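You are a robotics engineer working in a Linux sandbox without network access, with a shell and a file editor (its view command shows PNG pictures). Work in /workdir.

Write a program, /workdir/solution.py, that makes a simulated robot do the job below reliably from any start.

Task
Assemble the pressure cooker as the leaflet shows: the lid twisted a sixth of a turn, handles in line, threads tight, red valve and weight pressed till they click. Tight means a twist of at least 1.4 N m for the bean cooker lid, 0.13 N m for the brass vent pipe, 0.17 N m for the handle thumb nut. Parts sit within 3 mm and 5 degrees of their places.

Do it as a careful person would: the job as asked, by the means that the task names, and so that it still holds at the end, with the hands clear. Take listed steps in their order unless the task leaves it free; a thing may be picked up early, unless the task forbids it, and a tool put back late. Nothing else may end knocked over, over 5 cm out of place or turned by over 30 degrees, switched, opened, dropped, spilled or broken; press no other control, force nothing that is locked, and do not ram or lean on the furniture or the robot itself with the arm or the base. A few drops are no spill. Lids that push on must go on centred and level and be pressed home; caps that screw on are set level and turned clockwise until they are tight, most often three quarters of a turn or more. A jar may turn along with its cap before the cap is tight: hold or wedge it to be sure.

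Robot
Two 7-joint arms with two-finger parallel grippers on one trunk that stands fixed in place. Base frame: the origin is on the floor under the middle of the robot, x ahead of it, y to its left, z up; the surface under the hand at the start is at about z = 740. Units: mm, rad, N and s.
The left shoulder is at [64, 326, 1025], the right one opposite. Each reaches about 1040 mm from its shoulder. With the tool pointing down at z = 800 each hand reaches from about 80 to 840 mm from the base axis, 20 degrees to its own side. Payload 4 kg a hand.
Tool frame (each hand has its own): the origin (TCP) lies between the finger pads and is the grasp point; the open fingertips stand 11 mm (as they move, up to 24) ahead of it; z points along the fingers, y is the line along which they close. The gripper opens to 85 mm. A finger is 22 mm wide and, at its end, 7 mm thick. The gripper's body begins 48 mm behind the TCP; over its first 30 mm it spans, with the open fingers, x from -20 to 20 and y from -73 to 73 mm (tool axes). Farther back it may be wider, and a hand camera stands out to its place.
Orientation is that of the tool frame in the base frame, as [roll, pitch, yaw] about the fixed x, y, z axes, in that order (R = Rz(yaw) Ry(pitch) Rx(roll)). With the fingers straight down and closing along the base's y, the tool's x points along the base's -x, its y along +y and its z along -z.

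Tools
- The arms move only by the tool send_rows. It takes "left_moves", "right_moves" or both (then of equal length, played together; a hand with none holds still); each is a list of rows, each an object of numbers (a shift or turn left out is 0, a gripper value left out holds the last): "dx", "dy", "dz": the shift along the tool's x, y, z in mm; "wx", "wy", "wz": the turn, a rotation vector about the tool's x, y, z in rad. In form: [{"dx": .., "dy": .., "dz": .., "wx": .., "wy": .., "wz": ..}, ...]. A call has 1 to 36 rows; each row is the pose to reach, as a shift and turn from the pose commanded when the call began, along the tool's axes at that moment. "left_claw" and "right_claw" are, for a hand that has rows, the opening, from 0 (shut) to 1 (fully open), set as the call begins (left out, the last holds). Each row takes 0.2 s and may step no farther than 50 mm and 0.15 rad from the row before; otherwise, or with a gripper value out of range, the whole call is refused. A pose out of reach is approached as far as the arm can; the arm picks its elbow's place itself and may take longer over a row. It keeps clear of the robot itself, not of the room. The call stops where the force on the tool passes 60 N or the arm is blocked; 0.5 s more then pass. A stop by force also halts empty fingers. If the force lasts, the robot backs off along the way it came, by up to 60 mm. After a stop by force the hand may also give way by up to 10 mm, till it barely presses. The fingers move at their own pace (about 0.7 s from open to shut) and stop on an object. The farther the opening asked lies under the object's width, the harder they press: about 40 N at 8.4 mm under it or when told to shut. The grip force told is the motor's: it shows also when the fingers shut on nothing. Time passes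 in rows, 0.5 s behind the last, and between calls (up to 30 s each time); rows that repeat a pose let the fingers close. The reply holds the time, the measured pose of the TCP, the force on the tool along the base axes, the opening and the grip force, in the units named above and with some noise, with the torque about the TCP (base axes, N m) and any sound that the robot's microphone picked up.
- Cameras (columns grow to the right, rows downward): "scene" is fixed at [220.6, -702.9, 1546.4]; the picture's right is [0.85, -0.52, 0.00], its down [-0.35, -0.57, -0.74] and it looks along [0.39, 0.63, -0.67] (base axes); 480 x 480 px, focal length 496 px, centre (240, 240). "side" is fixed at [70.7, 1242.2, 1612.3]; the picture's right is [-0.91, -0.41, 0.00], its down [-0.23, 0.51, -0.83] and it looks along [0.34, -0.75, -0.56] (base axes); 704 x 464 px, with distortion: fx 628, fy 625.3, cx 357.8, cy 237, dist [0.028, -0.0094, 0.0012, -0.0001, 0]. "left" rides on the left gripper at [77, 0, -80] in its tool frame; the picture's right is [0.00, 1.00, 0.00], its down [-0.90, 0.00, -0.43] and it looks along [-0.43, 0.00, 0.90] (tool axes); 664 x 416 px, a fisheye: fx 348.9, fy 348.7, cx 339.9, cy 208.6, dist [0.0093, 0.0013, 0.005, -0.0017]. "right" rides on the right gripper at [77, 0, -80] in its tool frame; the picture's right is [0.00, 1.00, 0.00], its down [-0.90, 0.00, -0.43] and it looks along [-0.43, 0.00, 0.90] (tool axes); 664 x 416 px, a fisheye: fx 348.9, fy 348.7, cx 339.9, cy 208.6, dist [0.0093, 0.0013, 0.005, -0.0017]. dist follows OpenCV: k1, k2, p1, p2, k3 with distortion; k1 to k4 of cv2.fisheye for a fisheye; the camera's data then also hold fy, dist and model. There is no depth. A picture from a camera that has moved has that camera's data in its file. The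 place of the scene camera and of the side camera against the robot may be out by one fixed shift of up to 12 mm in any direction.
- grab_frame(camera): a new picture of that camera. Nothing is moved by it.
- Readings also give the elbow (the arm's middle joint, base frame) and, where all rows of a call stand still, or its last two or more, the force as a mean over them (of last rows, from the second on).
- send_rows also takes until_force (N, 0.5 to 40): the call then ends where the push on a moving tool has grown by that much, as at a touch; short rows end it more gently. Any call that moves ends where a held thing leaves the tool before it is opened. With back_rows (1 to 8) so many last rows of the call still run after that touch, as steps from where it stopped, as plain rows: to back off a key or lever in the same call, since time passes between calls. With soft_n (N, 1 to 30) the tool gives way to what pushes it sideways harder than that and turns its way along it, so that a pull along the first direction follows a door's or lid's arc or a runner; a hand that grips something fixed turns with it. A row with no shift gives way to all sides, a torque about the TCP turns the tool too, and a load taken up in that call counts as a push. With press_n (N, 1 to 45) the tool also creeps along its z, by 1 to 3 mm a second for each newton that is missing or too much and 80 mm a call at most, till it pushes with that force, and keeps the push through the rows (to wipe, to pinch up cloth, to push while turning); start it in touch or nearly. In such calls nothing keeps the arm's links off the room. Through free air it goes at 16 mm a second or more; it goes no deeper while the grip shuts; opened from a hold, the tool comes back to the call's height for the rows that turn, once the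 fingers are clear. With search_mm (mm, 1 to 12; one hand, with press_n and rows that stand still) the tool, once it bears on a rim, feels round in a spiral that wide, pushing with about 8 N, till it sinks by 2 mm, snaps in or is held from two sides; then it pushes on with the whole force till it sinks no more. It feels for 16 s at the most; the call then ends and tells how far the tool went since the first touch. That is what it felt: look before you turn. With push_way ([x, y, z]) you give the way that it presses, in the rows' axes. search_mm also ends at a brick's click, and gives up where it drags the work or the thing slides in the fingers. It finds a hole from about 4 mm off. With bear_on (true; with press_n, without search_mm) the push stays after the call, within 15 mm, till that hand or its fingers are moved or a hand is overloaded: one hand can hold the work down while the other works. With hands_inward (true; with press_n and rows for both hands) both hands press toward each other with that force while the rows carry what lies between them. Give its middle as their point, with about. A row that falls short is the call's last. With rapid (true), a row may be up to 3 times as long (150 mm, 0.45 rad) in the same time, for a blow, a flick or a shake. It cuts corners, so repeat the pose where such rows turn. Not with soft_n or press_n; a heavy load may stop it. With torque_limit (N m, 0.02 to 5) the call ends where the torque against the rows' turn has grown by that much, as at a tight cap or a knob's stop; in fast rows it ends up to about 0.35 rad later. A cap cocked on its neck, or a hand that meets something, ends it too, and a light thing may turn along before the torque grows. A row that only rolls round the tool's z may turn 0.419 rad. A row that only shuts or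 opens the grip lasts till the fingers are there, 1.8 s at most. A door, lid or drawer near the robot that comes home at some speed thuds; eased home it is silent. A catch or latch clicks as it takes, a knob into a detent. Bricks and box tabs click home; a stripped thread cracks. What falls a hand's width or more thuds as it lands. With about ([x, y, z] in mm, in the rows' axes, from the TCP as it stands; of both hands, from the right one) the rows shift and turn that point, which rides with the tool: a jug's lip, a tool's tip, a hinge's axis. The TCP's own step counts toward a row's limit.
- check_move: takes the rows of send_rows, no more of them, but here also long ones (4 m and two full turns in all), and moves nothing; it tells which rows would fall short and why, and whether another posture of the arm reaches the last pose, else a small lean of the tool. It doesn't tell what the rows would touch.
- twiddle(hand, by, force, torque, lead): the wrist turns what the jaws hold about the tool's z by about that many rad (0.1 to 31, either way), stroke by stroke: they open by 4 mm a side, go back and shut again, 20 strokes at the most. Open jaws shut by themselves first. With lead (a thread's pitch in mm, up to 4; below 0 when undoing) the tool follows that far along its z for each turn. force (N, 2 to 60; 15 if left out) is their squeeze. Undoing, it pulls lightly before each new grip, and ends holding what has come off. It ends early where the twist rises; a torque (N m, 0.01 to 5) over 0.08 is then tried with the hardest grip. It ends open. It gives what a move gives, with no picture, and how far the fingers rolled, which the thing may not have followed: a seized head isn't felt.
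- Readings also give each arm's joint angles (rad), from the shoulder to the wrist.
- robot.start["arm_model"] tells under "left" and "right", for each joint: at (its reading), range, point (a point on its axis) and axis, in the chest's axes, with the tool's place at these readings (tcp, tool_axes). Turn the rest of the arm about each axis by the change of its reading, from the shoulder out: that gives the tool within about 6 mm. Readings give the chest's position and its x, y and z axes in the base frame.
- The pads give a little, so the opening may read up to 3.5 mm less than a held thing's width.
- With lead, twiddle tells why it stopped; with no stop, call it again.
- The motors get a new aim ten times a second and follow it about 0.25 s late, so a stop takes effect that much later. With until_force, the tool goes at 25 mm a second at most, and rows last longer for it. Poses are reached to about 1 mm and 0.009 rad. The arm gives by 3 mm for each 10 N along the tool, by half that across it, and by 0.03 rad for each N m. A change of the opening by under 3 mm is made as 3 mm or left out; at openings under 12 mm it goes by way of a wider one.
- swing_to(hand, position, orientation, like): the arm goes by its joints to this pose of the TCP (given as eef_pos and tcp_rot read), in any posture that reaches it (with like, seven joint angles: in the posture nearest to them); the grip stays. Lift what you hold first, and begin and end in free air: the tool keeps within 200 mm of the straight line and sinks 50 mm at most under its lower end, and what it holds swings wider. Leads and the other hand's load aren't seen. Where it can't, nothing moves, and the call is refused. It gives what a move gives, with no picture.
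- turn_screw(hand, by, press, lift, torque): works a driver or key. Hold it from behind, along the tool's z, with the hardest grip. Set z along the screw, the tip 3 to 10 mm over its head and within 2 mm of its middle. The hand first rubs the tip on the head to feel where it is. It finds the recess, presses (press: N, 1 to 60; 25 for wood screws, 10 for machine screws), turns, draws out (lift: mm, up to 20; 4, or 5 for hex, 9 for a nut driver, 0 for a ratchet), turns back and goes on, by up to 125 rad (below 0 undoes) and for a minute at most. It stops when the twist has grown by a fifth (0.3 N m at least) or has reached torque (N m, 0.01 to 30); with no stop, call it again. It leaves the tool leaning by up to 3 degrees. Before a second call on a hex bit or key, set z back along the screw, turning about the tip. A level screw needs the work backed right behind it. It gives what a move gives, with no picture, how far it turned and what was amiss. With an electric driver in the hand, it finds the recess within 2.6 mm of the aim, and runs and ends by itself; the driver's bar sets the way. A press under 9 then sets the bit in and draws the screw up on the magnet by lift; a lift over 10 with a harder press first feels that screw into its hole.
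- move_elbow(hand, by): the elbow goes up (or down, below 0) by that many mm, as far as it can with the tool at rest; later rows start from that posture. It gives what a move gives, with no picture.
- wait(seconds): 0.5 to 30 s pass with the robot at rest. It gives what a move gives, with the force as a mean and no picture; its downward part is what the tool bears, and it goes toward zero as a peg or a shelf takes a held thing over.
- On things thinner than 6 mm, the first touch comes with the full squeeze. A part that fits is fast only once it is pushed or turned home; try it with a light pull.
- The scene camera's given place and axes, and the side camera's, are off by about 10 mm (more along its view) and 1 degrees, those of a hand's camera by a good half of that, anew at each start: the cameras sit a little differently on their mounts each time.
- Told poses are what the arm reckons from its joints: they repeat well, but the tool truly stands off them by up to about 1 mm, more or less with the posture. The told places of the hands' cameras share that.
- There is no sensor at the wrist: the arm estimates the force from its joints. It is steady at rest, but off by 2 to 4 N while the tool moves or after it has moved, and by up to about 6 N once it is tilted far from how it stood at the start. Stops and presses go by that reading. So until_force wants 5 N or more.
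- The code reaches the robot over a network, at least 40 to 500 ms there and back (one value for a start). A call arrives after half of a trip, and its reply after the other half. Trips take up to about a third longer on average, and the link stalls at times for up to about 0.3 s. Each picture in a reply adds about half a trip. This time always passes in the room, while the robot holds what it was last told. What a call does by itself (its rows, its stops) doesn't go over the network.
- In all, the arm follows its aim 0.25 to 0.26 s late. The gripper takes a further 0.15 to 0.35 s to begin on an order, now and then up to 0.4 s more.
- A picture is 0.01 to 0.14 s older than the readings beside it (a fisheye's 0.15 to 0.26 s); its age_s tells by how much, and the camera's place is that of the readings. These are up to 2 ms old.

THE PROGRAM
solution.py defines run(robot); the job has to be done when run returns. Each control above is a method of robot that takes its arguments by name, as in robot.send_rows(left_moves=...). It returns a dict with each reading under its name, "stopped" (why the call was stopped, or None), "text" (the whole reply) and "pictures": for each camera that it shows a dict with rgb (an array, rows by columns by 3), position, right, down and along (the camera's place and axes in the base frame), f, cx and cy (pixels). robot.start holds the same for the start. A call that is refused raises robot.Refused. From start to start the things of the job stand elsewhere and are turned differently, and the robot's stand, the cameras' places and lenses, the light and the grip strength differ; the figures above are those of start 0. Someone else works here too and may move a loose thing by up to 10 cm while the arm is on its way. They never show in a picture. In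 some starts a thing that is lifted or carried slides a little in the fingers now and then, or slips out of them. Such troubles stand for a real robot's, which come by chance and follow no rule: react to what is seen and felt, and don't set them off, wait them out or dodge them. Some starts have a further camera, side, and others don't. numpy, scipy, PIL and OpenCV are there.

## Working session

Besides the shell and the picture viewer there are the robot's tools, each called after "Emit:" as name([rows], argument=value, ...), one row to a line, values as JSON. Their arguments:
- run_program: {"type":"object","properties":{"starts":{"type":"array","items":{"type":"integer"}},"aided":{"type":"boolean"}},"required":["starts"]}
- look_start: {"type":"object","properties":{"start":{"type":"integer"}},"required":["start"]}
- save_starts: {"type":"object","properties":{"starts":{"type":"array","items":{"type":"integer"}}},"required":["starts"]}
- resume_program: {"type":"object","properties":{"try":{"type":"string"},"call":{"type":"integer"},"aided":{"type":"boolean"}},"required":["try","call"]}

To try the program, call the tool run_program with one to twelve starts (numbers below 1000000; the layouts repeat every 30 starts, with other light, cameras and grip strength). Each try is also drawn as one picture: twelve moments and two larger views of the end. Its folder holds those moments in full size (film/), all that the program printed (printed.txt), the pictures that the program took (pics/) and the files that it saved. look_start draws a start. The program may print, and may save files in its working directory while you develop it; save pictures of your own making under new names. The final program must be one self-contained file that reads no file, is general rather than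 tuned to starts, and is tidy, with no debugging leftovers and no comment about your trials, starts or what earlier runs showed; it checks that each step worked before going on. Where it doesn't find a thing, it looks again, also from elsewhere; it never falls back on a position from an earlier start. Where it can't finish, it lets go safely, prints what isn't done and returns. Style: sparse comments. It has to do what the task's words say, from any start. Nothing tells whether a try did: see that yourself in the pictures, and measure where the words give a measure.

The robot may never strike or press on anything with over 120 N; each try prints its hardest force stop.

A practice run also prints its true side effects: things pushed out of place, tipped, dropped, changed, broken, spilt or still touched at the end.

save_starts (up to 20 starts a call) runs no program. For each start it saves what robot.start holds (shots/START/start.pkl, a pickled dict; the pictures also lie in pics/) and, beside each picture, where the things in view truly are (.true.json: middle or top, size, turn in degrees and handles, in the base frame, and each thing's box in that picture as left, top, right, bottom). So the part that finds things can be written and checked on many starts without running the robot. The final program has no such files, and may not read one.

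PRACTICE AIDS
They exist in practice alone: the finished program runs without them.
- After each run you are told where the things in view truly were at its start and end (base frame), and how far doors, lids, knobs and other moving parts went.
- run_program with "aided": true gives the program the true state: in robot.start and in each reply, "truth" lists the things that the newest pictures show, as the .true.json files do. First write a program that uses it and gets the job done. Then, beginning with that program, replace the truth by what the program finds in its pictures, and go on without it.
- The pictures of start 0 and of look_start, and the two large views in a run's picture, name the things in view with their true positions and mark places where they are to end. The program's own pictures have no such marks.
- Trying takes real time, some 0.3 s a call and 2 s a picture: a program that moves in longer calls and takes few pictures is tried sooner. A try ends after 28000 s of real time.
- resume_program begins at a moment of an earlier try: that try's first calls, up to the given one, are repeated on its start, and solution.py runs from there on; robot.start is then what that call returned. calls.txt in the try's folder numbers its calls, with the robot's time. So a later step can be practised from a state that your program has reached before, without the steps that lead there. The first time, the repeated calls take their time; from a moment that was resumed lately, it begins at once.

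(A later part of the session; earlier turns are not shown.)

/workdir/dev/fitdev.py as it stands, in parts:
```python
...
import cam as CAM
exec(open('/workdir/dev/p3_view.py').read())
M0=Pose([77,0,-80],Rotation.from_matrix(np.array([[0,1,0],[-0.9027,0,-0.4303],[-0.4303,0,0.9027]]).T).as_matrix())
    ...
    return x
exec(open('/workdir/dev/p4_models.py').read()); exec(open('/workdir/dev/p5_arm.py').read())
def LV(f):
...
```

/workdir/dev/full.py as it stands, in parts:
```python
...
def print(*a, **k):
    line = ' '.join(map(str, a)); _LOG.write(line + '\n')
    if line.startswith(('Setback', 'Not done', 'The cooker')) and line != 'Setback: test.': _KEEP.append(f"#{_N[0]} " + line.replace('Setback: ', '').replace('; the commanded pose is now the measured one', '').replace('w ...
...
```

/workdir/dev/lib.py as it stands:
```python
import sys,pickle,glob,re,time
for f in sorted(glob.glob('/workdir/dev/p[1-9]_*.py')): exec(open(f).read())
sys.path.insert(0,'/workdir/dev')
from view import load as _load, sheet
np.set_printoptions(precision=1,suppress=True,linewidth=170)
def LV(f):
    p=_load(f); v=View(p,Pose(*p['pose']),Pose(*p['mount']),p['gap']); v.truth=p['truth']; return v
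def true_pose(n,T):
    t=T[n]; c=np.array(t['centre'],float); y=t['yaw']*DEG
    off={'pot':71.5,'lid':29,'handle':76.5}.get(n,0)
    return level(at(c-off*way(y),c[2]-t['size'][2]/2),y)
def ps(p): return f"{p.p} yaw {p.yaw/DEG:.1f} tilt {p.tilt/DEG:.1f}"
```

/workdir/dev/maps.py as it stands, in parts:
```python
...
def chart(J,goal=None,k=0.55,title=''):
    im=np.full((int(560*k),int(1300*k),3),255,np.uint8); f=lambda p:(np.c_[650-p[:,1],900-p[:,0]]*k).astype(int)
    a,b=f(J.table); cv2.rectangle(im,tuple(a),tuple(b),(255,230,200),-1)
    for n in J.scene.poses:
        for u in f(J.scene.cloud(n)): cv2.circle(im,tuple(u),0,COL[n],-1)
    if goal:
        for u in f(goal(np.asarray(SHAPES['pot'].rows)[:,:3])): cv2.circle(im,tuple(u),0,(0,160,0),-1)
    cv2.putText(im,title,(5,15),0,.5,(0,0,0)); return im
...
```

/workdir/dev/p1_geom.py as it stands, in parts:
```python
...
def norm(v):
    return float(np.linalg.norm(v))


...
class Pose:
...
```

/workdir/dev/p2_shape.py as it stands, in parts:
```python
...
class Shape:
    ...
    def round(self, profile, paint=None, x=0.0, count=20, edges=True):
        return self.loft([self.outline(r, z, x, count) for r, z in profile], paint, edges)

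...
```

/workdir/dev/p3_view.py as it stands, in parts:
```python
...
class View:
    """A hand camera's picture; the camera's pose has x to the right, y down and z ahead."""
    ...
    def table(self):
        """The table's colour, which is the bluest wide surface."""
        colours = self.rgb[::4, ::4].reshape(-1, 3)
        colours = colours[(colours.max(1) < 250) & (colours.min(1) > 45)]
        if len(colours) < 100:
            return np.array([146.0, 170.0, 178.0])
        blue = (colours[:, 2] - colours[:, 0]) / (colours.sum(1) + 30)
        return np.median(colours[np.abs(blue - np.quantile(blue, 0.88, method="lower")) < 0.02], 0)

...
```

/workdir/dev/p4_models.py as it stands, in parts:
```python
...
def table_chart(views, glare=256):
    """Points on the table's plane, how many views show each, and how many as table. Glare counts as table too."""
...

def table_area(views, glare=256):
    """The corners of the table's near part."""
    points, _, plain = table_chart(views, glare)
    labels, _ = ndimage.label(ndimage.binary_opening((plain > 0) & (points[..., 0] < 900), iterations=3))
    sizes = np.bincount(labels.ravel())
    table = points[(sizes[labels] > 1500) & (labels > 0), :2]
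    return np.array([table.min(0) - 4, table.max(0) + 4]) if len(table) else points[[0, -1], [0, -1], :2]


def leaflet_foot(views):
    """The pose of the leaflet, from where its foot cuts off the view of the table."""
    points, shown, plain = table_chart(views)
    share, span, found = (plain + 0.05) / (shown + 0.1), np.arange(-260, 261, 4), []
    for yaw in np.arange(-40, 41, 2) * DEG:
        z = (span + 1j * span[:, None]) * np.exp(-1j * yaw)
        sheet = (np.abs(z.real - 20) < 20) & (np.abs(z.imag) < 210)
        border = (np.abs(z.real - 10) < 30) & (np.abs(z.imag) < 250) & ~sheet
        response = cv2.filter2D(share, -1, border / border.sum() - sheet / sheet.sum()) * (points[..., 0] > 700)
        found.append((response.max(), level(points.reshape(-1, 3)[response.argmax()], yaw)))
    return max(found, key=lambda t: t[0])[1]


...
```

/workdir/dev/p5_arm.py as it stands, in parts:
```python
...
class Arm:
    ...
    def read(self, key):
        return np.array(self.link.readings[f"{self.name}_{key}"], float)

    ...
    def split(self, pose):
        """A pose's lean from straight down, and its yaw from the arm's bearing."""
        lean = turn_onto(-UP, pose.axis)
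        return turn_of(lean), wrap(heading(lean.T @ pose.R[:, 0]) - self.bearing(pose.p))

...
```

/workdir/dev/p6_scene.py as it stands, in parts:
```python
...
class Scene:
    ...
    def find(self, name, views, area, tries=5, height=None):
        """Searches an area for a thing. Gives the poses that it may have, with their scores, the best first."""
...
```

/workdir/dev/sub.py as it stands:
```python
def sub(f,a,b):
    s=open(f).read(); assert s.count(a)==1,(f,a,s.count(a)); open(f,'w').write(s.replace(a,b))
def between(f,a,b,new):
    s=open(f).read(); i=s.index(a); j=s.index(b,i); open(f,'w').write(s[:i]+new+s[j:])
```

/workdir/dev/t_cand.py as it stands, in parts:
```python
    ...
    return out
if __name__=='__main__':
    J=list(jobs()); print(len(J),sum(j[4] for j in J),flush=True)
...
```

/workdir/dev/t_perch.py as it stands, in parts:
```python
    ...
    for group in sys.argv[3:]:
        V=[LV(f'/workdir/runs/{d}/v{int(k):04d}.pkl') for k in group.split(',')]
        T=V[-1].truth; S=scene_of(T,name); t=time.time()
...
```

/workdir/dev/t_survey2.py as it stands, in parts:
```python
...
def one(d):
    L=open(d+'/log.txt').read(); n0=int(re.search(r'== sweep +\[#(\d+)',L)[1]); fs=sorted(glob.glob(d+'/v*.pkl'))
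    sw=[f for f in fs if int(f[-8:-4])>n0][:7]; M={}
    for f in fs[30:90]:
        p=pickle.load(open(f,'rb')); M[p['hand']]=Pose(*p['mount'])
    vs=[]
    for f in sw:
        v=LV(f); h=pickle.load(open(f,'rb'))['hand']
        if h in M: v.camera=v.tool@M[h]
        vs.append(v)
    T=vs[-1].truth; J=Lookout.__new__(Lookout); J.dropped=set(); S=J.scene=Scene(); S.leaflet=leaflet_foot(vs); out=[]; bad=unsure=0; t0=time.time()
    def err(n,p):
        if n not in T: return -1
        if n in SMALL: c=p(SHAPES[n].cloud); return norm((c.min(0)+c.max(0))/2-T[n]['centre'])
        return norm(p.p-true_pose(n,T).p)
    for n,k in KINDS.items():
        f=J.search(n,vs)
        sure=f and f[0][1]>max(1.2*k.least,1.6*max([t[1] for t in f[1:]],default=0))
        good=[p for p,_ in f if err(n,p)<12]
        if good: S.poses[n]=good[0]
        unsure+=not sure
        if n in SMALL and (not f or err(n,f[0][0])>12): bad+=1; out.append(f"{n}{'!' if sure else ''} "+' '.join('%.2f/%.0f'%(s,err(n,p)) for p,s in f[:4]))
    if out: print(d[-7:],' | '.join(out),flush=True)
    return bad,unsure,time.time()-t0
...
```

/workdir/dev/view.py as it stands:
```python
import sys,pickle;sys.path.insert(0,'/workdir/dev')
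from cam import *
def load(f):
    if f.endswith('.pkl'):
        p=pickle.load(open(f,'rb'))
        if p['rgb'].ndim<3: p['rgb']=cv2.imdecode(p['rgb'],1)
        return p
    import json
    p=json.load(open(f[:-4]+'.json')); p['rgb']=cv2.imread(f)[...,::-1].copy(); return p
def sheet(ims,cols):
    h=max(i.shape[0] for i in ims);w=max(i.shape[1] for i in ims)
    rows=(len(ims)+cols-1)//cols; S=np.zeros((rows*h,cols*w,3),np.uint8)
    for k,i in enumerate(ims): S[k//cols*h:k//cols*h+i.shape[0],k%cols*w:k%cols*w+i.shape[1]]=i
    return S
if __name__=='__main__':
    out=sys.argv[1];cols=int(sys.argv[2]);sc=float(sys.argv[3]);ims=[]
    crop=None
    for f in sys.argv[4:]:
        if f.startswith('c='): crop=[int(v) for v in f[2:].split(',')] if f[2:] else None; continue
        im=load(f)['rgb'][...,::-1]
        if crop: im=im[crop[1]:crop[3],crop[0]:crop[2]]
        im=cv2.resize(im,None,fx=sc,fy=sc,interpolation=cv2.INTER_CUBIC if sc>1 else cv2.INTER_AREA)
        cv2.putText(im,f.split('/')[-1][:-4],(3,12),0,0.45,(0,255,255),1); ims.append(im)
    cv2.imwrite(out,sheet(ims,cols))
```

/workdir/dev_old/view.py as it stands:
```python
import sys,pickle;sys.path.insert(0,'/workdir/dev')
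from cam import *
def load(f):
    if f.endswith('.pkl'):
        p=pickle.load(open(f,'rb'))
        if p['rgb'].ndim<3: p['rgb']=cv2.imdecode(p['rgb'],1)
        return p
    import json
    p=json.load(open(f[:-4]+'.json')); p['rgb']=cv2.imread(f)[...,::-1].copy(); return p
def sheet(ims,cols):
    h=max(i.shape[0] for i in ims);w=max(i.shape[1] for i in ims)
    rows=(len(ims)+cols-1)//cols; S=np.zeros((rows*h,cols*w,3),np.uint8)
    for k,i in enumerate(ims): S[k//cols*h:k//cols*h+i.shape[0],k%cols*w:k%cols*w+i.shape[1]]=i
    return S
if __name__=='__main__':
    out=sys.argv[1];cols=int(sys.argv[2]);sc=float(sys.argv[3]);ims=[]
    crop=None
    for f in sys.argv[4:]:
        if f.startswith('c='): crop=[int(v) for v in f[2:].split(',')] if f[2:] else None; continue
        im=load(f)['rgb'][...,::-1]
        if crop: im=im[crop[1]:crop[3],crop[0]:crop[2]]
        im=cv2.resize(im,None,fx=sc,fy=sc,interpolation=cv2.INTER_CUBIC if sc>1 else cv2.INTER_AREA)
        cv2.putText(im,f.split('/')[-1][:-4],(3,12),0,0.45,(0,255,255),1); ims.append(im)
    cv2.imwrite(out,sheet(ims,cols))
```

```bash
cd /workdir; S=1 W=210 dev/L 061 215 | head -75
```

```text
== survey  [#0 t0.0]
== sweep  [#14 t25.9]
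   examine lid: [683.8 381.5 740.3] yaw 115.3 tilt 0.0 err [ 0.6 -0.2  0.3] 0.3 [#38 t70.6]
   examine ring: [ 827.5 -390.1  741.4] yaw -3.1 tilt 5.6 err [ 1.5 -3.1  1.4] 119.9 [#46 t90.6]
   examine weight: [ 872.9 -224.3  769.6] yaw 34.6 tilt 135.9 err [ 1.  -0.8 -0.4] [#52 t109.2]
   examine pipe: [ 439.5 -287.4  757.4] yaw 93.0 tilt 89.5 err [ 0.6 -0.5 -1.5] [#58 t126.7]
   pot: [659.9  51.3 741.3] yaw -95.3 tilt 0.0 err [ 1.5 -0.8  1.8] 0.7
   lid: [683.8 381.5 740.3] yaw 115.3 tilt 0.0 err [ 0.6 -0.2  0.3] 0.3
   ring: [ 827.5 -390.1  741.4] yaw -3.1 tilt 5.6 err [ 1.5 -3.1  1.4] 119.9
   board: [ 461.6 -238.1  739.3] yaw -82.0 tilt 0.0 err [ 2.6  0.9 -0.7] 0.0
   handle: [444.1 160.3 740.8] yaw -99.3 tilt 0.0 err [0.1 0.8 0.8] -0.3
   weight: [ 872.9 -224.3  769.6] yaw 34.6 tilt 135.9 err [ 1.  -0.8 -0.4]
   valve: [ 496.7 -445.6  739.7] yaw 39.9 tilt 0.0 err [ 2.7  0.4 -0.2]
   pipe: [ 439.5 -287.4  757.4] yaw 93.0 tilt 89.5 err [ 0.6 -0.5 -1.5]
   washer: [ 453.7 -183.1  758.2] yaw 103.0 tilt 0.0 err [2.7 0.9 0.6]
   nut: [ 605.3 -382.5  741. ] yaw -50.7 tilt 0.0 err [ 3.3 -0.5  0.9]
== place_pot  [#58 t126.7]
   plan_pot [581.9  25.3 740. ] yaw -95.3 tilt 0.0 []
   examine pot: [658.8  52.2 740.8] yaw -95.8 tilt 0.0 err [0.3 0.1 1.3] 0.2 [#67 t150.4]
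   grip pot left [573.1  13.7 854.2] yaw -65.8 tilt 180.0 w15 o31 final False gap 15.2 held [  0.4 -94.  114.8] yaw 30.5 tilt 179.4 [#74 t164.2]
   examine pot: [582.   24.1 740.3] yaw -96.3 tilt 0.4 err [ 0.5 -1.   0.8] -0.3 [#84 t185.5]
   plan_pot [582.   24.1 740. ] yaw -96.3 tilt 0.0 []
== seal  [#84 t185.5]
   examine ring: [ 825.4 -387.5  737.2] yaw -3.2 tilt 2.1 err [-0.6 -0.5 -2.8] 119.8 [#92 t206.0]
   grip ring right [ 778.8 -306.6  767.6] yaw 26.8 tilt 179.3 w10 o26 final False gap 10.3 held [ 5.5 92.9 32. ] yaw 29.8 tilt 178.1 [#99 t220.8]
== put right [#100 t222.8]
   examine ring: [ 639.6 -391.7  737.6] yaw -28.9 tilt 2.3 err [ 1.6 -2.7 -2.4] 125.1 [#112 t248.9]
   grip ring right [ 560.  -439.8  769.1] yaw -58.9 tilt 180.0 w10 o26 final False gap 9.1 held [ -0. -93.  32.] yaw -30.1 tilt 177.8 [#119 t264.6]
== put right [#120 t266.6]
   examine ring: [ 527.3 -587.9  737.8] yaw -2.6 tilt 2.6 err [ 1.3 -2.9 -2.2] 125.4 [#132 t293.0]
   grip ring right [ 445.1 -630.8  770.4] yaw -62.6 tilt 179.5 w10 o26 final False gap 9.1 held [  0.5 -93.1  31.1] yaw -59.9 tilt 177.5 [#138 t304.7]
== put right [#139 t306.7]
   examine ring: [ 526.6 -586.4  738. ] yaw 31.3 tilt 2.1 err [ 1.6 -1.4 -2. ] 128.3 [#151 t332.7]
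   grip ring right [ 548.8 -496.3  769.3] yaw -13.8 tilt 179.6 w10 o26 final False gap 9.1 held [-0.5 93.  30.7] yaw -44.8 tilt 177.7 [#157 t345.7]
== put right [#158 t347.8]
   examine ring: [ 526.4 -586.4  737.9] yaw 11.9 tilt 2.7 err [ 1.4 -2.4 -2.1] 123.9 [#170 t373.9]
   grip ring right [ 435.9 -605.8  771.2] yaw -78.1 tilt 179.1 w10 o26 final False gap 9.5 held [ -0.4 -93.1  32.1] yaw -89.9 tilt 177.3 [#177 t389.0]
== put right [#178 t391.0]
   examine ring: [ 527.8 -588.4  737.9] yaw 59.6 tilt 2.3 err [ 1.8 -2.4 -2.1] 126.6 [#190 t416.8]
   grip ring right [ 435.4 -587.9  771.2] yaw -90.4 tilt 178.7 w10 o26 final False gap 9.1 held [ -0.1 -93.1  31.3] yaw -150.0 tilt 178.2 [#196 t427.7]
== put right [#197 t429.7]
Setback: the ring could not be brought within reach.
== recover  [#203 t443.1]
== seal  [#210 t453.1]
== place_pot  [#210 t453.1]
   plan_pot [582.   24.1 740. ] yaw -96.3 tilt 0.0 []
   examine ring: [ 525.7 -587.6  738.1] yaw 118.8 tilt 2.4 err [ 0.7 -2.6 -1.9] 126.8 [#216 t466.2]
   grip ring right [ 437.  -561.9  771.5] yaw -106.2 tilt 178.6 w10 o26 final False gap 9.1 held [ -0.2 -93.1  30.9] yaw 134.8 tilt 178.1 [#222 t477.0]
== put right [#223 t479.0]
   examine ring: [ 526.8 -587.1  738. ] yaw -161.7 tilt 2.3 err [ 1.8 -2.1 -2. ] 131.3 [#235 t505.7]
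   grip ring right [ 465.  -656.7  768.8] yaw -41.7 tilt 179.8 w10 o26 final False gap 10.3 held [  0.1 -93.   30.4] yaw 120.2 tilt 177.9 [#241 t518.1]
== put right [#242 t520.1]
   examine ring: [ 526.  -587.2  737.7] yaw -149.7 tilt 2.6 err [ 1.  -2.2 -2.3] 132.3 [#254 t545.1]
Setback: the jaws missed the ring.
== recover  [#261 t560.4]
== seal  [#268 t570.7]
   examine ring: [ 525.4 -586.3  737.9] yaw -149.7 tilt 2.4 err [ 1.4 -2.3 -2.1] 132.3 [#274 t585.3]
Setback: the jaws missed the ring.
== recover  [#281 t601.0]
== seal  [#288 t611.6]
   examine ring: [ 525.3 -586.1  737.8] yaw -149.7 tilt 2.2 err [ 1.3 -2.1 -2.2] 132.3 [#294 t626.2]
Setback: the jaws missed the ring.
== recover  [#301 t641.6]
== seal  [#308 t651.9]
   examine ring: [ 525.5 -586.2  737.7] yaw -149.7 tilt 2.4 err [ 1.5 -2.2 -2.3] 132.3 [#314 t666.4]
Setback: the jaws missed the ring.
== recover  [#321 t681.2]
== seal  [#328 t691.3]
   examine ring: [ 526.2 -586.6  737.8] yaw -149.7 tilt 2.5 err [ 1.2 -2.6 -2.2] 132.3 [#334 t705.6]
Setback: the jaws missed the ring.
== recover  [#341 t722.0]
== seal  [#348 t733.2]
   examine ring: [ 529.5 -588.9  737.8] yaw -149.7 tilt 2.5 err [ 1.5 -2.9 -2.2] 132.3 [#354 t748.0]
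Setback: the jaws missed the ring.
== recover  [#360 t758.9]
```

```bash
cd /workdir; S=1 W=210 dev/L 061 218 0 280 | head -75
```

```text
== survey  [#0 t0.0]
== sweep  [#14 t28.1]
   examine lid: [698.1 249.4 740.8] yaw 4.2 tilt 0.0 err [-0.   0.5  0.8] 0.2 [#38 t73.1]
   examine ring: [ 744.3 -477.4  740.3] yaw -0.0 tilt 0.0 err [0.3 0.6 0.3] 91.0 [#46 t92.9]
   examine nut: [ 745.4 -381.3  750. ] yaw -1.5 tilt 0.0 err [ 0.4  0.7 -0.1] [#52 t117.8]
   pot: [732.2 -59.9 741.7] yaw -84.4 tilt 0.0 err [ 0.4 -0.1  2.2] 0.6
   lid: [698.1 249.4 740.8] yaw 4.2 tilt 0.0 err [-0.   0.5  0.8] 0.2
   ring: [ 744.3 -477.4  740.3] yaw -0.0 tilt 0.0 err [0.3 0.6 0.3] 91.0
   board: [ 543.9 -378.1  740.7] yaw -88.3 tilt 0.0 err [-0.1 -0.1  0.7] -0.3
   handle: [580.9  74.7 739.6] yaw -110.4 tilt 0.0 err [ 0.8 -0.2 -0.4] -0.4
   weight: [ 535.9 -513.6  751.9] yaw 39.5 tilt 0.0 err [-0.1  0.4  1.8]
   valve: [ 519.2 -182.   741.9] yaw 19.7 tilt 0.0 err [0.2 0.  2. ]
   pipe: [ 685.6 -478.8  750. ] yaw -154.5 tilt 83.6 err [ 2.7  2.9 -0.3]
   washer: [ 541.8 -322.5  760.4] yaw 40.1 tilt 0.0 err [-0.2  0.5  2.7]
   nut: [ 745.4 -381.3  750. ] yaw -1.5 tilt 0.0 err [ 0.4  0.7 -0.1]
== place_pot  [#52 t117.8]
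   plan_pot [589.2  31.1 740. ] yaw -84.4 tilt 0.0 ['handle']
== shift handle [#52 t117.8]
   examine handle: [580.8  74.9 739.1] yaw -110.5 tilt 0.0 err [ 0.7 -0.  -0.9] -0.5 [#58 t132.7]
   grip handle right [552.5  -1.  763.5] yaw 69.5 tilt 180.0 w29.8 o45.8 final False gap 29.9 held [80.5 -0.  24.4] yaw -179.6 tilt 179.9 [#65 t147.7]
   load [80.6  0.  22.8] yaw 180.0 tilt 179.9 err [-0.2  0.7  1.3] 0.0 [#67 t149.7]
== put right [#67 t149.7]
   examine pot: [731.8 -59.1 740.3] yaw -84.7 tilt 0.0 err [-0.   0.6  0.8] 0.3 [#79 t175.6]
   grip pot right [646.3 -19.9 853.8] yaw 65.3 tilt 180.0 w15 o31 final False gap 15.1 held [  1.1  94.  114.9] yaw 149.7 tilt 179.1 [#86 t190.1]
   examine pot: [590.   30.2 740.8] yaw -83.5 tilt 0.3 err [0.8 0.2 1.3] -0.5 [#100 t224.0]
   plan_pot [590.   30.2 740. ] yaw -83.5 tilt 0.0 []
== seal  [#100 t224.0]
== shift nut [#100 t224.0]
   examine nut: [ 745.4 -381.4  750.2] yaw 39.7 tilt 0.0 err [0.4 0.6 0.1] [#108 t248.7]
   grip nut right [ 750.4 -381.8  774.2] yaw -5.3 tilt 180.0 w24.4 o40.4 final False gap 24.0 held [-5.5 -0.  24.5] yaw -44.9 tilt 179.6 [#114 t263.2]
== put right [#115 t265.3]
   examine ring: [ 744.4 -477.3  740.1] yaw -0.0 tilt 0.0 err [0.4 0.7 0.1] 91.0 [#127 t292.2]
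   grip ring right [ 678.7 -411.6  767.1] yaw 45.0 tilt 180.0 w10 o26 final True gap 10.9 held [-0.7 93.  26.8] yaw 45.2 tilt 179.9 [#134 t305.7]
   examine pot: [590.   30.2 740.1] yaw -83.4 tilt 0.3 err [0.7 0.3 0.6] -0.4 [#141 t320.8]
   load [-0.3 92.6 27.9] yaw 45.2 tilt 178.8 err [0.3 0.6 1.7] 92.4 [#144 t328.7]
   examine pot: [590.   30.5 740.2] yaw -83.4 tilt 0.3 err [0.7 0.5 0.7] -0.4 [#157 t350.9]
== close  [#157 t350.9]
== set_lid  [#157 t350.9]
   examine pot: [589.8  30.1 740.5] yaw -83.4 tilt 0.3 err [0.5 0.1 1. ] -0.4 [#166 t371.9]
   examine lid: [698.  249.3 740.9] yaw 4.2 tilt 0.0 err [-0.1  0.3  0.9] 0.2 [#172 t384.3]
   grip lid left [698.  249.3 808.5] yaw -10.8 tilt 180.0 w7.2 o23.2 final True gap 7.1 held [-0.3  0.  68.1] yaw -14.9 tilt 179.9 [#178 t396.6]
   load [-0.1  0.  67.9] yaw -14.7 tilt 179.9 err [-0.5  0.1  1.1] -0.4 [#181 t402.9]
   feel -> 1.4 [#185 t409.6]
   examine lid: [588.9  30.8 857.4] yaw -23.3 tilt 0.0 err [-0.4  0.5  0.4] -0.3 [#194 t427.5]
   closed 60.0 pot err [-0.2  1.4  1. ] -0.3
== twist_lid  [#194 t427.5]
   examine lid: [582.3  32.3 856.2] yaw -82.0 tilt 0.0 err [0.3 0.6 1.2] -0.0 [#237 t510.6]
   closed -0.2 pot err [-0.5  1.   0.7] 0.1
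== mount handle [#237 t510.6]
   miss handle inf -152.0
   miss handle inf -152.0
== insert handle [#237 t510.6]
   examine handle: NONE leads [] guess [390.  121.5 740. ] yaw -90.0 tilt 0.0 true c[520.0, 53.0, 9.0] s[187.0, 30.0, 18.0] yaw -60.0 [#243 t523.6]
== sweep  [#243 t523.6]
== sweep  [#260 t559.9]
Setback: the handle was not found.
== recover  [#278 t592.0]
```

```bash
cd /workdir; ls runs/061_start218/v00[0-3]*.pkl | tr '\n' ' '; cat > /tmp/t2.py <<'EOF'
exec(open('/workdir/dev/lib.py').read())
fs=sorted(glob.glob('/workdir/runs/061_start218/v*.pkl'))[4:11]
views=[LV(f) for f in fs]
print(fs); print(table_area(views), table_area(views,245)); print([v.table for v in views])
pts,shown,plain=table_chart(views)
im=np.dstack([np.minimum(shown,4)*40,np.minimum(plain,4)*60,(plain>0)*128]).astype(np.uint8)
cv2.imwrite('/tmp/b.png',cv2.resize(np.rot90(im[::1]).copy()[:,::-1],None,fx=3,fy=3,interpolation=0))
import os; os.system('python3 /workdir/dev/view.py /tmp/a.png 4 0.7 '+' '.join(fs))
EOF
python3 /tmp/t2.py; W=200 dev/L 061 218 67 74
```

```text
runs/061_start218/v0005.pkl runs/061_start218/v0008.pkl runs/061_start218/v0011.pkl runs/061_start218/v0014.pkl runs/061_start218/v0016.pkl runs/061_start218/v0018.pkl runs/061_start218/v0020.pkl runs/061_start218/v0024.pkl runs/061_start218/v0026.pkl runs/061_start218/v0028.pkl runs/061_start218/v0030.pkl runs/061_start218/v0034.pkl runs/061_start218/v0036.pkl runs/061_start218/v0038.pkl ['/workdir/runs/061_start218/v0016.pkl', '/workdir/runs/061_start218/v0018.pkl', '/workdir/runs/061_start218/v0020.pkl', '/workdir/runs/061_start218/v0024.pkl', '/workdir/runs/061_start218/v0026.pkl', '/workdir/runs/061_start218/v0028.pkl', '/workdir/runs/061_start218/v0030.pkl']
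[[ 340. -804.]
 [ 900.  800.]] [[ 340. -804.]
 [ 900.  800.]]
[array([168.3, 207.2, 232.7], dtype=float32), array([ 97.5, 101.6, 105.4], dtype=float32), array([168. , 205.2, 231.2], dtype=float32), array([178.1, 192.3, 201. ], dtype=float32), array([164.9, 179.8, 187.2], dtype=float32), array([162.6, 176.2, 184.1], dtype=float32), array([160.1, 174.6, 181.8], dtype=float32)]
  #67 look right
   load [80.6  0.  22.8] yaw 180.0 tilt 179.9 err [-0.2  0.7  1.3] 0.0 [#67 t149.7]
== put right [#67 t149.7]
  #68 154.7 send r  p[389.6,40.7,797.8] F[-0.8,0.6,0.6] M[-0.04,-0.14,-0.04] g29.9/42.6 
  #69 156.3 send r  p[390.1,41.0,777.3] F[0.3,0.5,0.9] M[-0.24,0.12,0.11] g29.9/42.4 
  #70 158.7 send r {'until_force': 5} p[390.6,41.1,759.3] F[0.0,1.3,1.1] M[-0.27,-0.06,0.16] g29.9/42.4 
  #71 160.0 send r {'claw': 0.52} p[390.3,41.5,759.5] F[-0.3,1.6,2.5] M[-0.16,-0.06,0.04] g44.0/0.1 heard: thud
  #72 161.0 send r  p[390.2,41.5,759.3] F[-0.2,1.5,2.6] M[-0.14,-0.04,0.05] g44.0/0.0 
  #73 163.0 send r  p[390.0,41.6,809.4] F[0.3,1.5,1.2] M[-0.26,0.08,0.11] g44.0/0.0 
  #74 167.1 send r {'claw': 1.0} p[711.8,-137.7,1012.1] F[-0.5,0.7,1.9] M[-0.28,0.08,0.1] g85.2/0.0 
```

View /tmp/a.png

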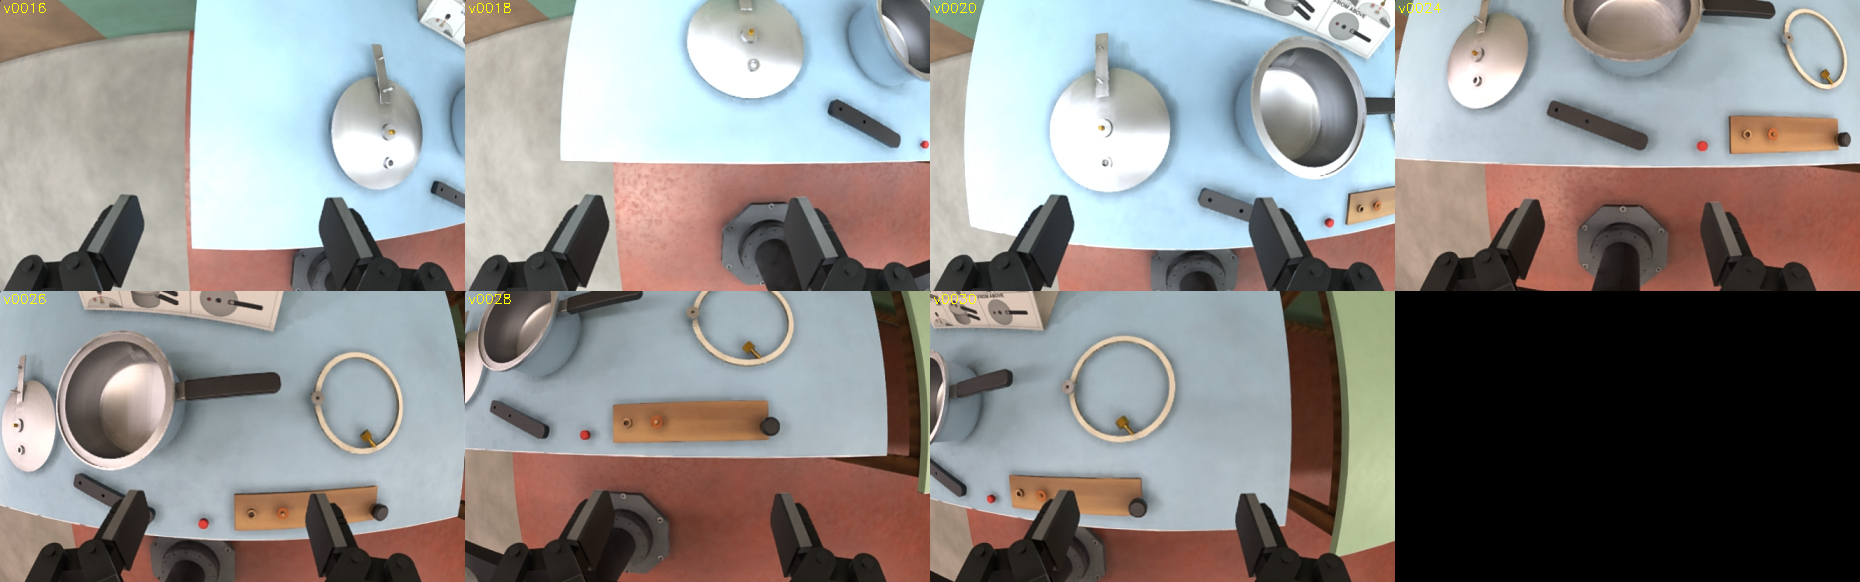

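View /tmp/b.png

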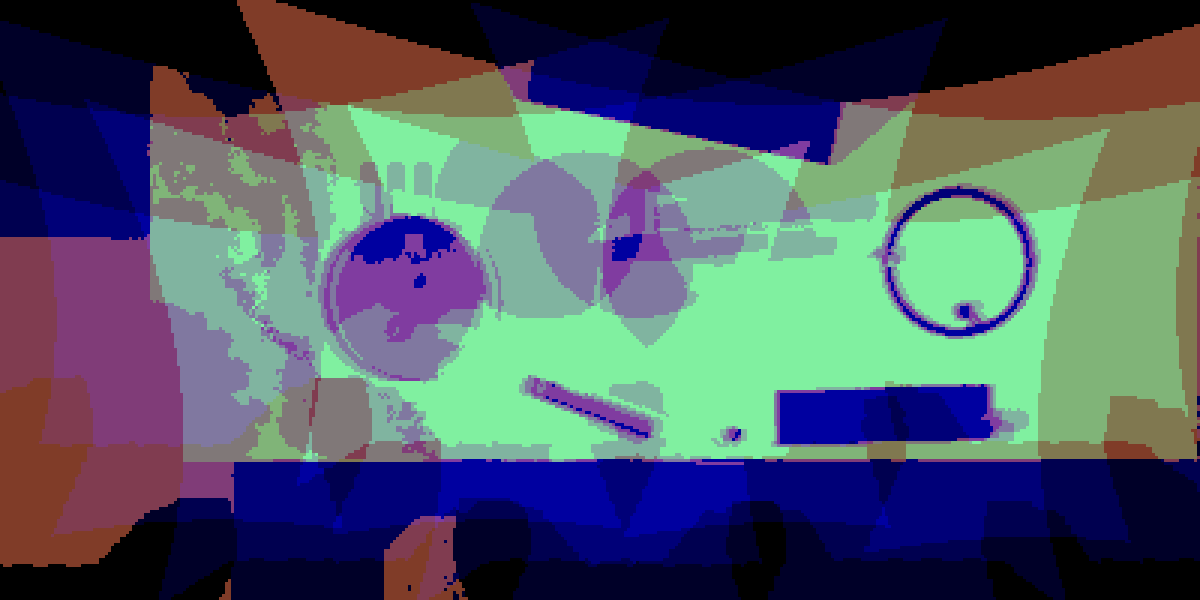

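```bash
cd /workdir; cat > dev/t_table.py <<'EOF'
exec(open('/workdir/dev/lib.py').read())
import os
def sweep_files(d):
    log=open(d+'/log.txt').read()
    i=log.find('== sweep')
    if i<0: return []
    ids=re.findall(r'#(\d+) look',log[i:])[:7]
    return [f'{d}/v{int(k):04d}.pkl' for k in ids]
def runs():
    seen={}
    for d in sorted(glob.glob('/workdir/runs/0[3-9]*_start*')):
        if os.path.exists(d+'/log.txt') and '== survey' in open(d+'/log.txt').read(3000):
            fs=sweep_files(d)
            if len(fs)==7 and all(os.path.exists(f) for f in fs): seen[int(d.split('start')[1])]=fs
    return sorted(seen.items(), key=lambda t:(t[0]%30,t[0]))
if __name__=='__main__':
    last=None
    for s,fs in runs():
        views=[LV(f) for f in fs]; a=table_area(views)
        if s%30!=last: print(f'\nL{s%30}',end=' '); last=s%30
        print(f'{s}:{a[0,0]:.0f},{a[0,1]:.0f},{a[1,1]:.0f}',end=' ')
EOF
OMP_NUM_THREADS=1 python3 dev/t_table.py; echo; for f in runs/05[6-9]*_start*/log.txt runs/061*/log.txt; do awk '/== put/{p=1} p&&/until_force.: 5/{print (/FORCE/?"force":"none"); p=0}' $f; done | sort | uniq -c
```

```text
L0 0:380,-604,800 150:380,-604,800 210:376,-604,800 
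L1 1:428,-708,704 121:424,-704,708 181:428,-708,704 211:428,-704,704 
L2 2:428,-756,652 122:424,-756,652 182:432,-756,656 212:432,-756,656 
L3 3:476,-704,440 123:476,-704,704 183:480,-704,704 213:476,-704,704 
L4 4:376,-708,704 124:380,-708,664 184:380,-708,704 214:376,-704,704 
L5 5:376,-704,704 125:380,-712,708 185:376,-704,708 215:384,-708,704 
L6 6:424,-756,652 126:428,-756,484 186:432,-760,652 216:428,-756,652 
L7 7:380,-652,756 127:380,-656,752 187:376,-656,752 217:380,-660,752 
L8 8:480,-804,608 128:480,-804,604 188:476,-804,604 218:340,-804,800 
L9 9:480,-608,800 129:476,-612,800 189:480,-604,800 219:480,-612,800 
L10 10:428,-608,628 160:428,-608,800 190:428,-608,800 220:428,-608,744 
L11 11:428,-804,604 131:428,-804,604 191:428,-804,612 
L12 12:428,-804,604 132:428,-804,608 192:388,-804,600 
L13 13:428,-708,692 133:424,-704,700 193:424,-704,708 
L14 14:476,-604,800 134:480,-608,564 164:476,-604,544 194:480,-608,800 
L15 15:380,-656,752 165:380,-656,632 195:376,-660,752 
L16 16:428,-708,704 166:428,-708,704 196:428,-712,688 
L17 17:372,-608,720 167:380,-604,800 197:380,-604,800 
L18 18:432,-804,608 168:428,-804,604 198:428,-804,456 
L19 19:428,-656,468 169:432,-656,756 199:424,-656,752 
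L20 20:380,-756,652 140:380,-756,644 200:380,-756,652 
L21 21:380,-756,620 171:376,-756,568 201:376,-756,652 
L22 22:428,-756,652 172:428,-752,656 202:428,-760,556 
L23 23:356,-656,752 173:428,-656,752 203:424,-656,752 
L24 24:428,-804,604 174:428,-804,604 204:428,-804,604 
L25 25:380,-656,752 175:380,-656,752 205:376,-656,752 
L26 146:380,-708,704 176:376,-704,700 206:384,-704,704 
L27 147:424,-756,656 177:432,-760,652 207:428,-752,656 
L28 148:380,-656,756 178:380,-652,756 208:380,-656,756 
L29 149:376,-704,704 179:376,-704,700 209:380,-708,708 
    205 force
     72 none
```

```bash
cd /workdir; cat > /tmp/t3.py <<'EOF'
__name__='x'
exec(open('/workdir/dev/t_table.py').read())
def table2(rgb):
    colours = rgb[::4, ::4].reshape(-1, 3)
    colours = colours[(colours[:, 1] < 250) & (colours.min(1) > 45)]
    blue = (colours[:, 2] - colours[:, 0]) / (colours.sum(1) + 30)
    return np.median(colours[np.abs(blue - np.quantile(blue, 0.96, method="lower")) < 0.02], 0)
def chroma(c): l=np.log(c+8); return np.array([l[0]-l[1], 2*l[1]-l[0]-l[2]])
bad=[];tot=0;bad2=[]
for s,fs in runs()[::1]:
    d=os.path.dirname(fs[0]); al=sorted(glob.glob(d+'/v*.pkl')); al=fs+al[11::9]
    out={}
    for f in al:
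        p=_load(f); v=View(p,Pose(*p['pose']),Pose(*p['mount']),p['gap'])
        out.setdefault(p['hand'],[]).append((f,chroma(v.table),chroma(table2(v.rgb))))
    for h,l in out.items():
        m=np.median([c for _,c,_ in l],0); m2=np.median([c for _,_,c in l],0)
        for f,c,c2 in l:
            tot+=1
            if norm(c-m)>0.06: bad.append((f[14:],round(norm(c-m),2),round(norm(c2-m2),2)))
            if norm(c2-m2)>0.06: bad2.append((f[14:],round(norm(c-m),2),round(norm(c2-m2),2)))
print(tot,len(bad),len(bad2)); print(bad[:40]); print(bad2[:40])
EOF
OMP_NUM_THREADS=1 python3 /tmp/t3.py
```

```text
2420 13 2
[('061_start218/v0018.pkl', 0.17, 0.01), ('061_start218/v0266.pkl', 0.17, 0.01), ('061_start218/v0396.pkl', 0.17, 0.02), ('061_start218/v0476.pkl', 0.27, 0.01), ('061_start218/v0503.pkl', 0.17, 0.02), ('051_start131/v0144.pkl', 0.08, 0.01), ('058_start192/v0016.pkl', 0.1, 0.01), ('058_start192/v0034.pkl', 0.07, 0.07), ('056_start164/v0627.pkl', 0.18, 0.01), ('049_start23/v0024.pkl', 0.16, 0.0), ('049_start23/v0463.pkl', 0.17, 0.01), ('056_start173/v0546.pkl', 0.07, 0.01), ('056_start174/v0016.pkl', 0.28, 0.01)]
[('058_start192/v0034.pkl', 0.07, 0.07), ('053_start146/v0379.pkl', 0.05, 0.08)]
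```

```bash
cd /workdir/dev; cat > /tmp/ed.py <<'EOF'
exec(open('/workdir/dev/sub.py').read())
sub('p3_view.py','colours = colours[(colours.max(1) < 250) & (colours.min(1) > 45)]','colours = colours[(colours[:, 1] < 250) & (colours.min(1) > 45)]')
sub('p3_view.py','np.quantile(blue, 0.88, method="lower")','np.quantile(blue, 0.96, method="lower")')
between('p4_models.py','def table_area(','def leaflet_foot(','''def best_stretch(values):
    """The slice with the greatest sum."""
    total = np.r_[0, np.cumsum(values)]
    end = 1 + np.argmax((total - np.minimum.accumulate(total))[1:])
    return slice(np.argmin(total[:end]), end)


def table_area(views, glare=256):
    """The corners of the table's near part."""
    points, shown, plain = (chart[:, :150] for chart in table_chart(views, glare))
    votes = np.where(plain > 0.3 * shown, 1, -0.5) * (shown > 0)
    xs = best_stretch(votes[np.abs(points[:, 0, 1]) < 450].sum(0))
    table = points[best_stretch(votes[:, xs].sum(1)), xs, :2]
    return np.array([table[0, 0] - 4, table[-1, -1] + 4])


''')
EOF
python3 /tmp/ed.py; cd ..; OMP_NUM_THREADS=1 python3 dev/t_table.py > /tmp/tt.txt & cd /workdir; cat > /tmp/t4.py <<'EOF'
__name__='x'
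exec(open('/workdir/dev/t_table.py').read())
def table1(rgb):
    colours = rgb[::4, ::4].reshape(-1, 3)
    colours = colours[(colours.max(1) < 250) & (colours.min(1) > 45)]
    blue = (colours[:, 2] - colours[:, 0]) / (colours.sum(1) + 30)
    return np.median(colours[np.abs(blue - np.quantile(blue, 0.88, method="lower")) < 0.02], 0)
def chroma(c): l=np.log(c+8); return np.array([l[0]-l[1], 2*l[1]-l[0]-l[2], l[0]])
D=[]
for s,fs in runs()[::2]:
    d=os.path.dirname(fs[0]); al=sorted(glob.glob(d+'/v*.pkl')); al=fs[::3]+al[11::11]
    for f in al:
        v=LV(f); D.append(chroma(v.table)-chroma(table1(v.rgb)))
np.set_printoptions(precision=3); print(np.quantile(D,[0.01,0.05,0.5,0.95,0.99],axis=0))
EOF
OMP_NUM_THREADS=1 python3 /tmp/t4.py; wait; cat /tmp/tt.txt
```

```text
[[-0.044 -0.005 -0.072]
 [-0.005 -0.001 -0.019]
 [-0.     0.    -0.   ]
 [ 0.001  0.006  0.019]
 [ 0.003  0.03   0.263]]

L0 0:380,-600,800 150:380,-604,784 210:380,-600,800 
L1 1:432,-704,700 121:428,-700,704 181:432,-704,700 211:432,-704,700 
L2 2:432,-752,652 122:428,-752,652 182:432,-752,652 212:432,-752,652 
L3 3:480,-704,424 123:480,-700,704 183:484,-704,700 213:480,-700,704 
L4 4:384,-704,700 124:384,-704,556 184:380,-704,704 214:380,-704,700 
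L5 5:380,-700,704 125:384,-704,704 185:380,-704,704 215:384,-704,700 
L6 6:432,-752,652 126:432,-752,364 186:432,-752,648 216:432,-752,648 
L7 7:380,-652,752 127:380,-652,592 187:380,-652,752 217:384,-652,752 
L8 8:484,-800,604 128:480,-800,600 188:480,-800,604 218:480,-804,600 
L9 9:480,-604,800 129:480,-604,800 189:480,-604,800 219:480,-604,800 
L10 10:432,-604,532 160:432,-600,800 190:428,-604,800 220:432,-600,740 
L11 11:432,-804,544 131:432,-800,604 191:432,-800,604 
L12 12:428,-800,604 132:432,-800,604 192:432,-804,372 
L13 13:428,-704,484 133:428,-704,692 193:428,-700,708 
L14 14:480,-600,800 134:480,-604,468 164:480,-600,440 194:480,-604,800 
L15 15:380,-652,752 165:384,-652,620 195:380,-652,752 
L16 16:432,-704,700 166:432,-704,704 196:432,-708,684 
L17 17:376,-604,612 167:380,-600,800 197:384,-600,800 
L18 18:432,-804,600 168:432,-800,604 198:432,-804,316 
L19 19:432,-652,436 169:432,-652,752 199:432,-652,752 
L20 20:380,-752,652 140:380,-752,480 200:384,-752,652 
L21 21:380,-752,592 171:380,-752,556 201:380,-752,652 
L22 22:432,-752,648 172:432,-752,652 202:432,-756,368 
L23 23:432,-652,752 173:432,-652,748 203:428,-652,752 
L24 24:432,-800,604 174:432,-800,604 204:432,-804,600 
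L25 25:380,-652,748 175:384,-652,752 205:380,-652,752 
L26 146:384,-704,700 176:380,-700,700 206:384,-704,700 
L27 147:432,-752,652 177:432,-756,652 207:428,-748,652 
L28 148:384,-652,752 178:384,-652,752 208:384,-652,752 
L29 149:384,-700,700 179:380,-704,700 209:384,-704,704 
```

```bash
cd /workdir; sed -i 's/a=table_area(views)/a=table_area(views,245)/' dev/t_table.py; OMP_NUM_THREADS=1 python3 dev/t_table.py
```

```text
L0 0:380,-600,800 150:380,-604,796 210:380,-600,800 
L1 1:432,-704,700 121:428,-700,704 181:432,-704,700 211:432,-704,700 
L2 2:432,-752,652 122:428,-752,652 182:432,-752,652 212:432,-752,652 
L3 3:480,-704,700 123:480,-700,704 183:484,-704,700 213:480,-700,704 
L4 4:384,-704,700 124:384,-704,700 184:380,-704,704 214:380,-704,700 
L5 5:380,-700,704 125:384,-704,704 185:380,-704,704 215:384,-704,700 
L6 6:432,-752,652 126:432,-752,648 186:432,-752,648 216:432,-752,648 
L7 7:380,-652,752 127:380,-652,748 187:380,-652,752 217:384,-652,752 
L8 8:484,-800,604 128:480,-800,600 188:480,-800,604 218:480,-804,600 
L9 9:480,-604,800 129:480,-604,800 189:480,-604,800 219:480,-604,800 
L10 10:432,-604,796 160:432,-600,800 190:428,-604,800 220:432,-600,800 
L11 11:432,-804,600 131:432,-800,604 191:432,-800,604 
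L12 12:428,-800,604 132:432,-800,604 192:432,-804,596 
L13 13:428,-704,700 133:428,-704,696 193:428,-700,708 
L14 14:480,-600,800 134:480,-604,716 164:480,-600,440 194:480,-604,800 
L15 15:380,-652,752 165:384,-652,748 195:380,-652,752 
L16 16:432,-704,700 166:432,-704,704 196:432,-708,700 
L17 17:376,-604,612 167:380,-600,800 197:384,-600,800 
L18 18:432,-804,600 168:432,-800,604 198:428,-804,604 
L19 19:432,-652,748 169:432,-652,752 199:432,-652,752 
L20 20:380,-752,652 140:380,-752,652 200:384,-752,652 
L21 21:380,-752,648 171:380,-752,648 201:380,-752,652 
L22 22:432,-752,648 172:428,-752,652 202:432,-756,436 
L23 23:432,-652,752 173:432,-652,748 203:428,-652,752 
L24 24:432,-800,604 174:428,-800,604 204:432,-804,600 
L25 25:380,-652,748 175:384,-652,752 205:380,-652,752 
L26 146:380,-704,700 176:380,-700,700 206:384,-704,700 
L27 147:432,-752,652 177:432,-756,652 207:428,-748,652 
L28 148:384,-652,752 178:384,-652,752 208:384,-652,752 
L29 149:384,-700,700 179:380,-704,700 209:384,-704,704 
```

```bash
cd /workdir; python3 dev/view.py /tmp/a.png 3 0.9 runs/061_start215/v0011.pkl runs/061_start215/v0014.pkl runs/061_start215/v0026.pkl runs/061_start215/v0042.pkl runs/061_start215/v0044.pkl runs/061_start215/v0046.pkl; ls runs/061_start215/v00[0-5]*.pkl | tr '\n' ' '; W=160 dev/L 061 215 38 47
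```

```text
runs/061_start215/v0005.pkl runs/061_start215/v0008.pkl runs/061_start215/v0011.pkl runs/061_start215/v0014.pkl runs/061_start215/v0016.pkl runs/061_start215/v0018.pkl runs/061_start215/v0020.pkl runs/061_start215/v0024.pkl runs/061_start215/v0026.pkl runs/061_start215/v0028.pkl runs/061_start215/v0030.pkl runs/061_start215/v0034.pkl runs/061_start215/v0036.pkl runs/061_start215/v0038.pkl runs/061_start215/v0042.pkl runs/061_start215/v0044.pkl runs/061_start215/v0046.pkl runs/061_start215/v0048.pkl runs/061_start215/v0050.pkl runs/061_start215/v0052.pkl runs/061_start215/v0054.pkl runs/061_start215/v0056.pkl runs/061_start215/v0058.pkl   #38 look left
   examine lid: [683.8 381.5 740.3] yaw 115.3 tilt 0.0 err [ 0.6 -0.2  0.3] 0.3 [#38 t70.6]
  #39 76.6 send l  p[430.5,459.7,1080.6] F[2.0,-1.1,-0.9] M[0.26,0.26,-0.04] g84.7/0.0 
  #40 77.6 swin l  p[430.4,459.9,1079.5] F[2.1,-0.9,-0.7] M[0.06,0.27,-0.04] g84.7/0.0 
  #41 82.2 send r {'claw': 1.0} p[788.2,-384.6,894.7] F[0.3,2.3,2.3] M[-0.25,0.18,-0.18] g85.1/0.0 
  #42 look right
  #43 86.4 send r {'claw': 1.0} p[789.7,-383.9,895.4] F[1.4,-0.2,1.6] M[0.17,0.28,-0.15] g85.1/0.0 
  #44 look right
  #45 90.6 send r {'claw': 1.0} p[789.0,-384.4,895.0] F[0.3,0.8,1.3] M[0.1,0.02,-0.15] g85.1/0.1 
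  #46 look right
   examine ring: [ 827.5 -390.1  741.4] yaw -3.1 tilt 5.6 err [ 1.5 -3.1  1.4] 119.9 [#46 t90.6]
  #47 100.8 send r {'claw': 1.0} p[829.4,-235.2,847.1] F[0.0,1.2,1.7] M[0.16,0.06,-0.23] g85.1/0.0 
```

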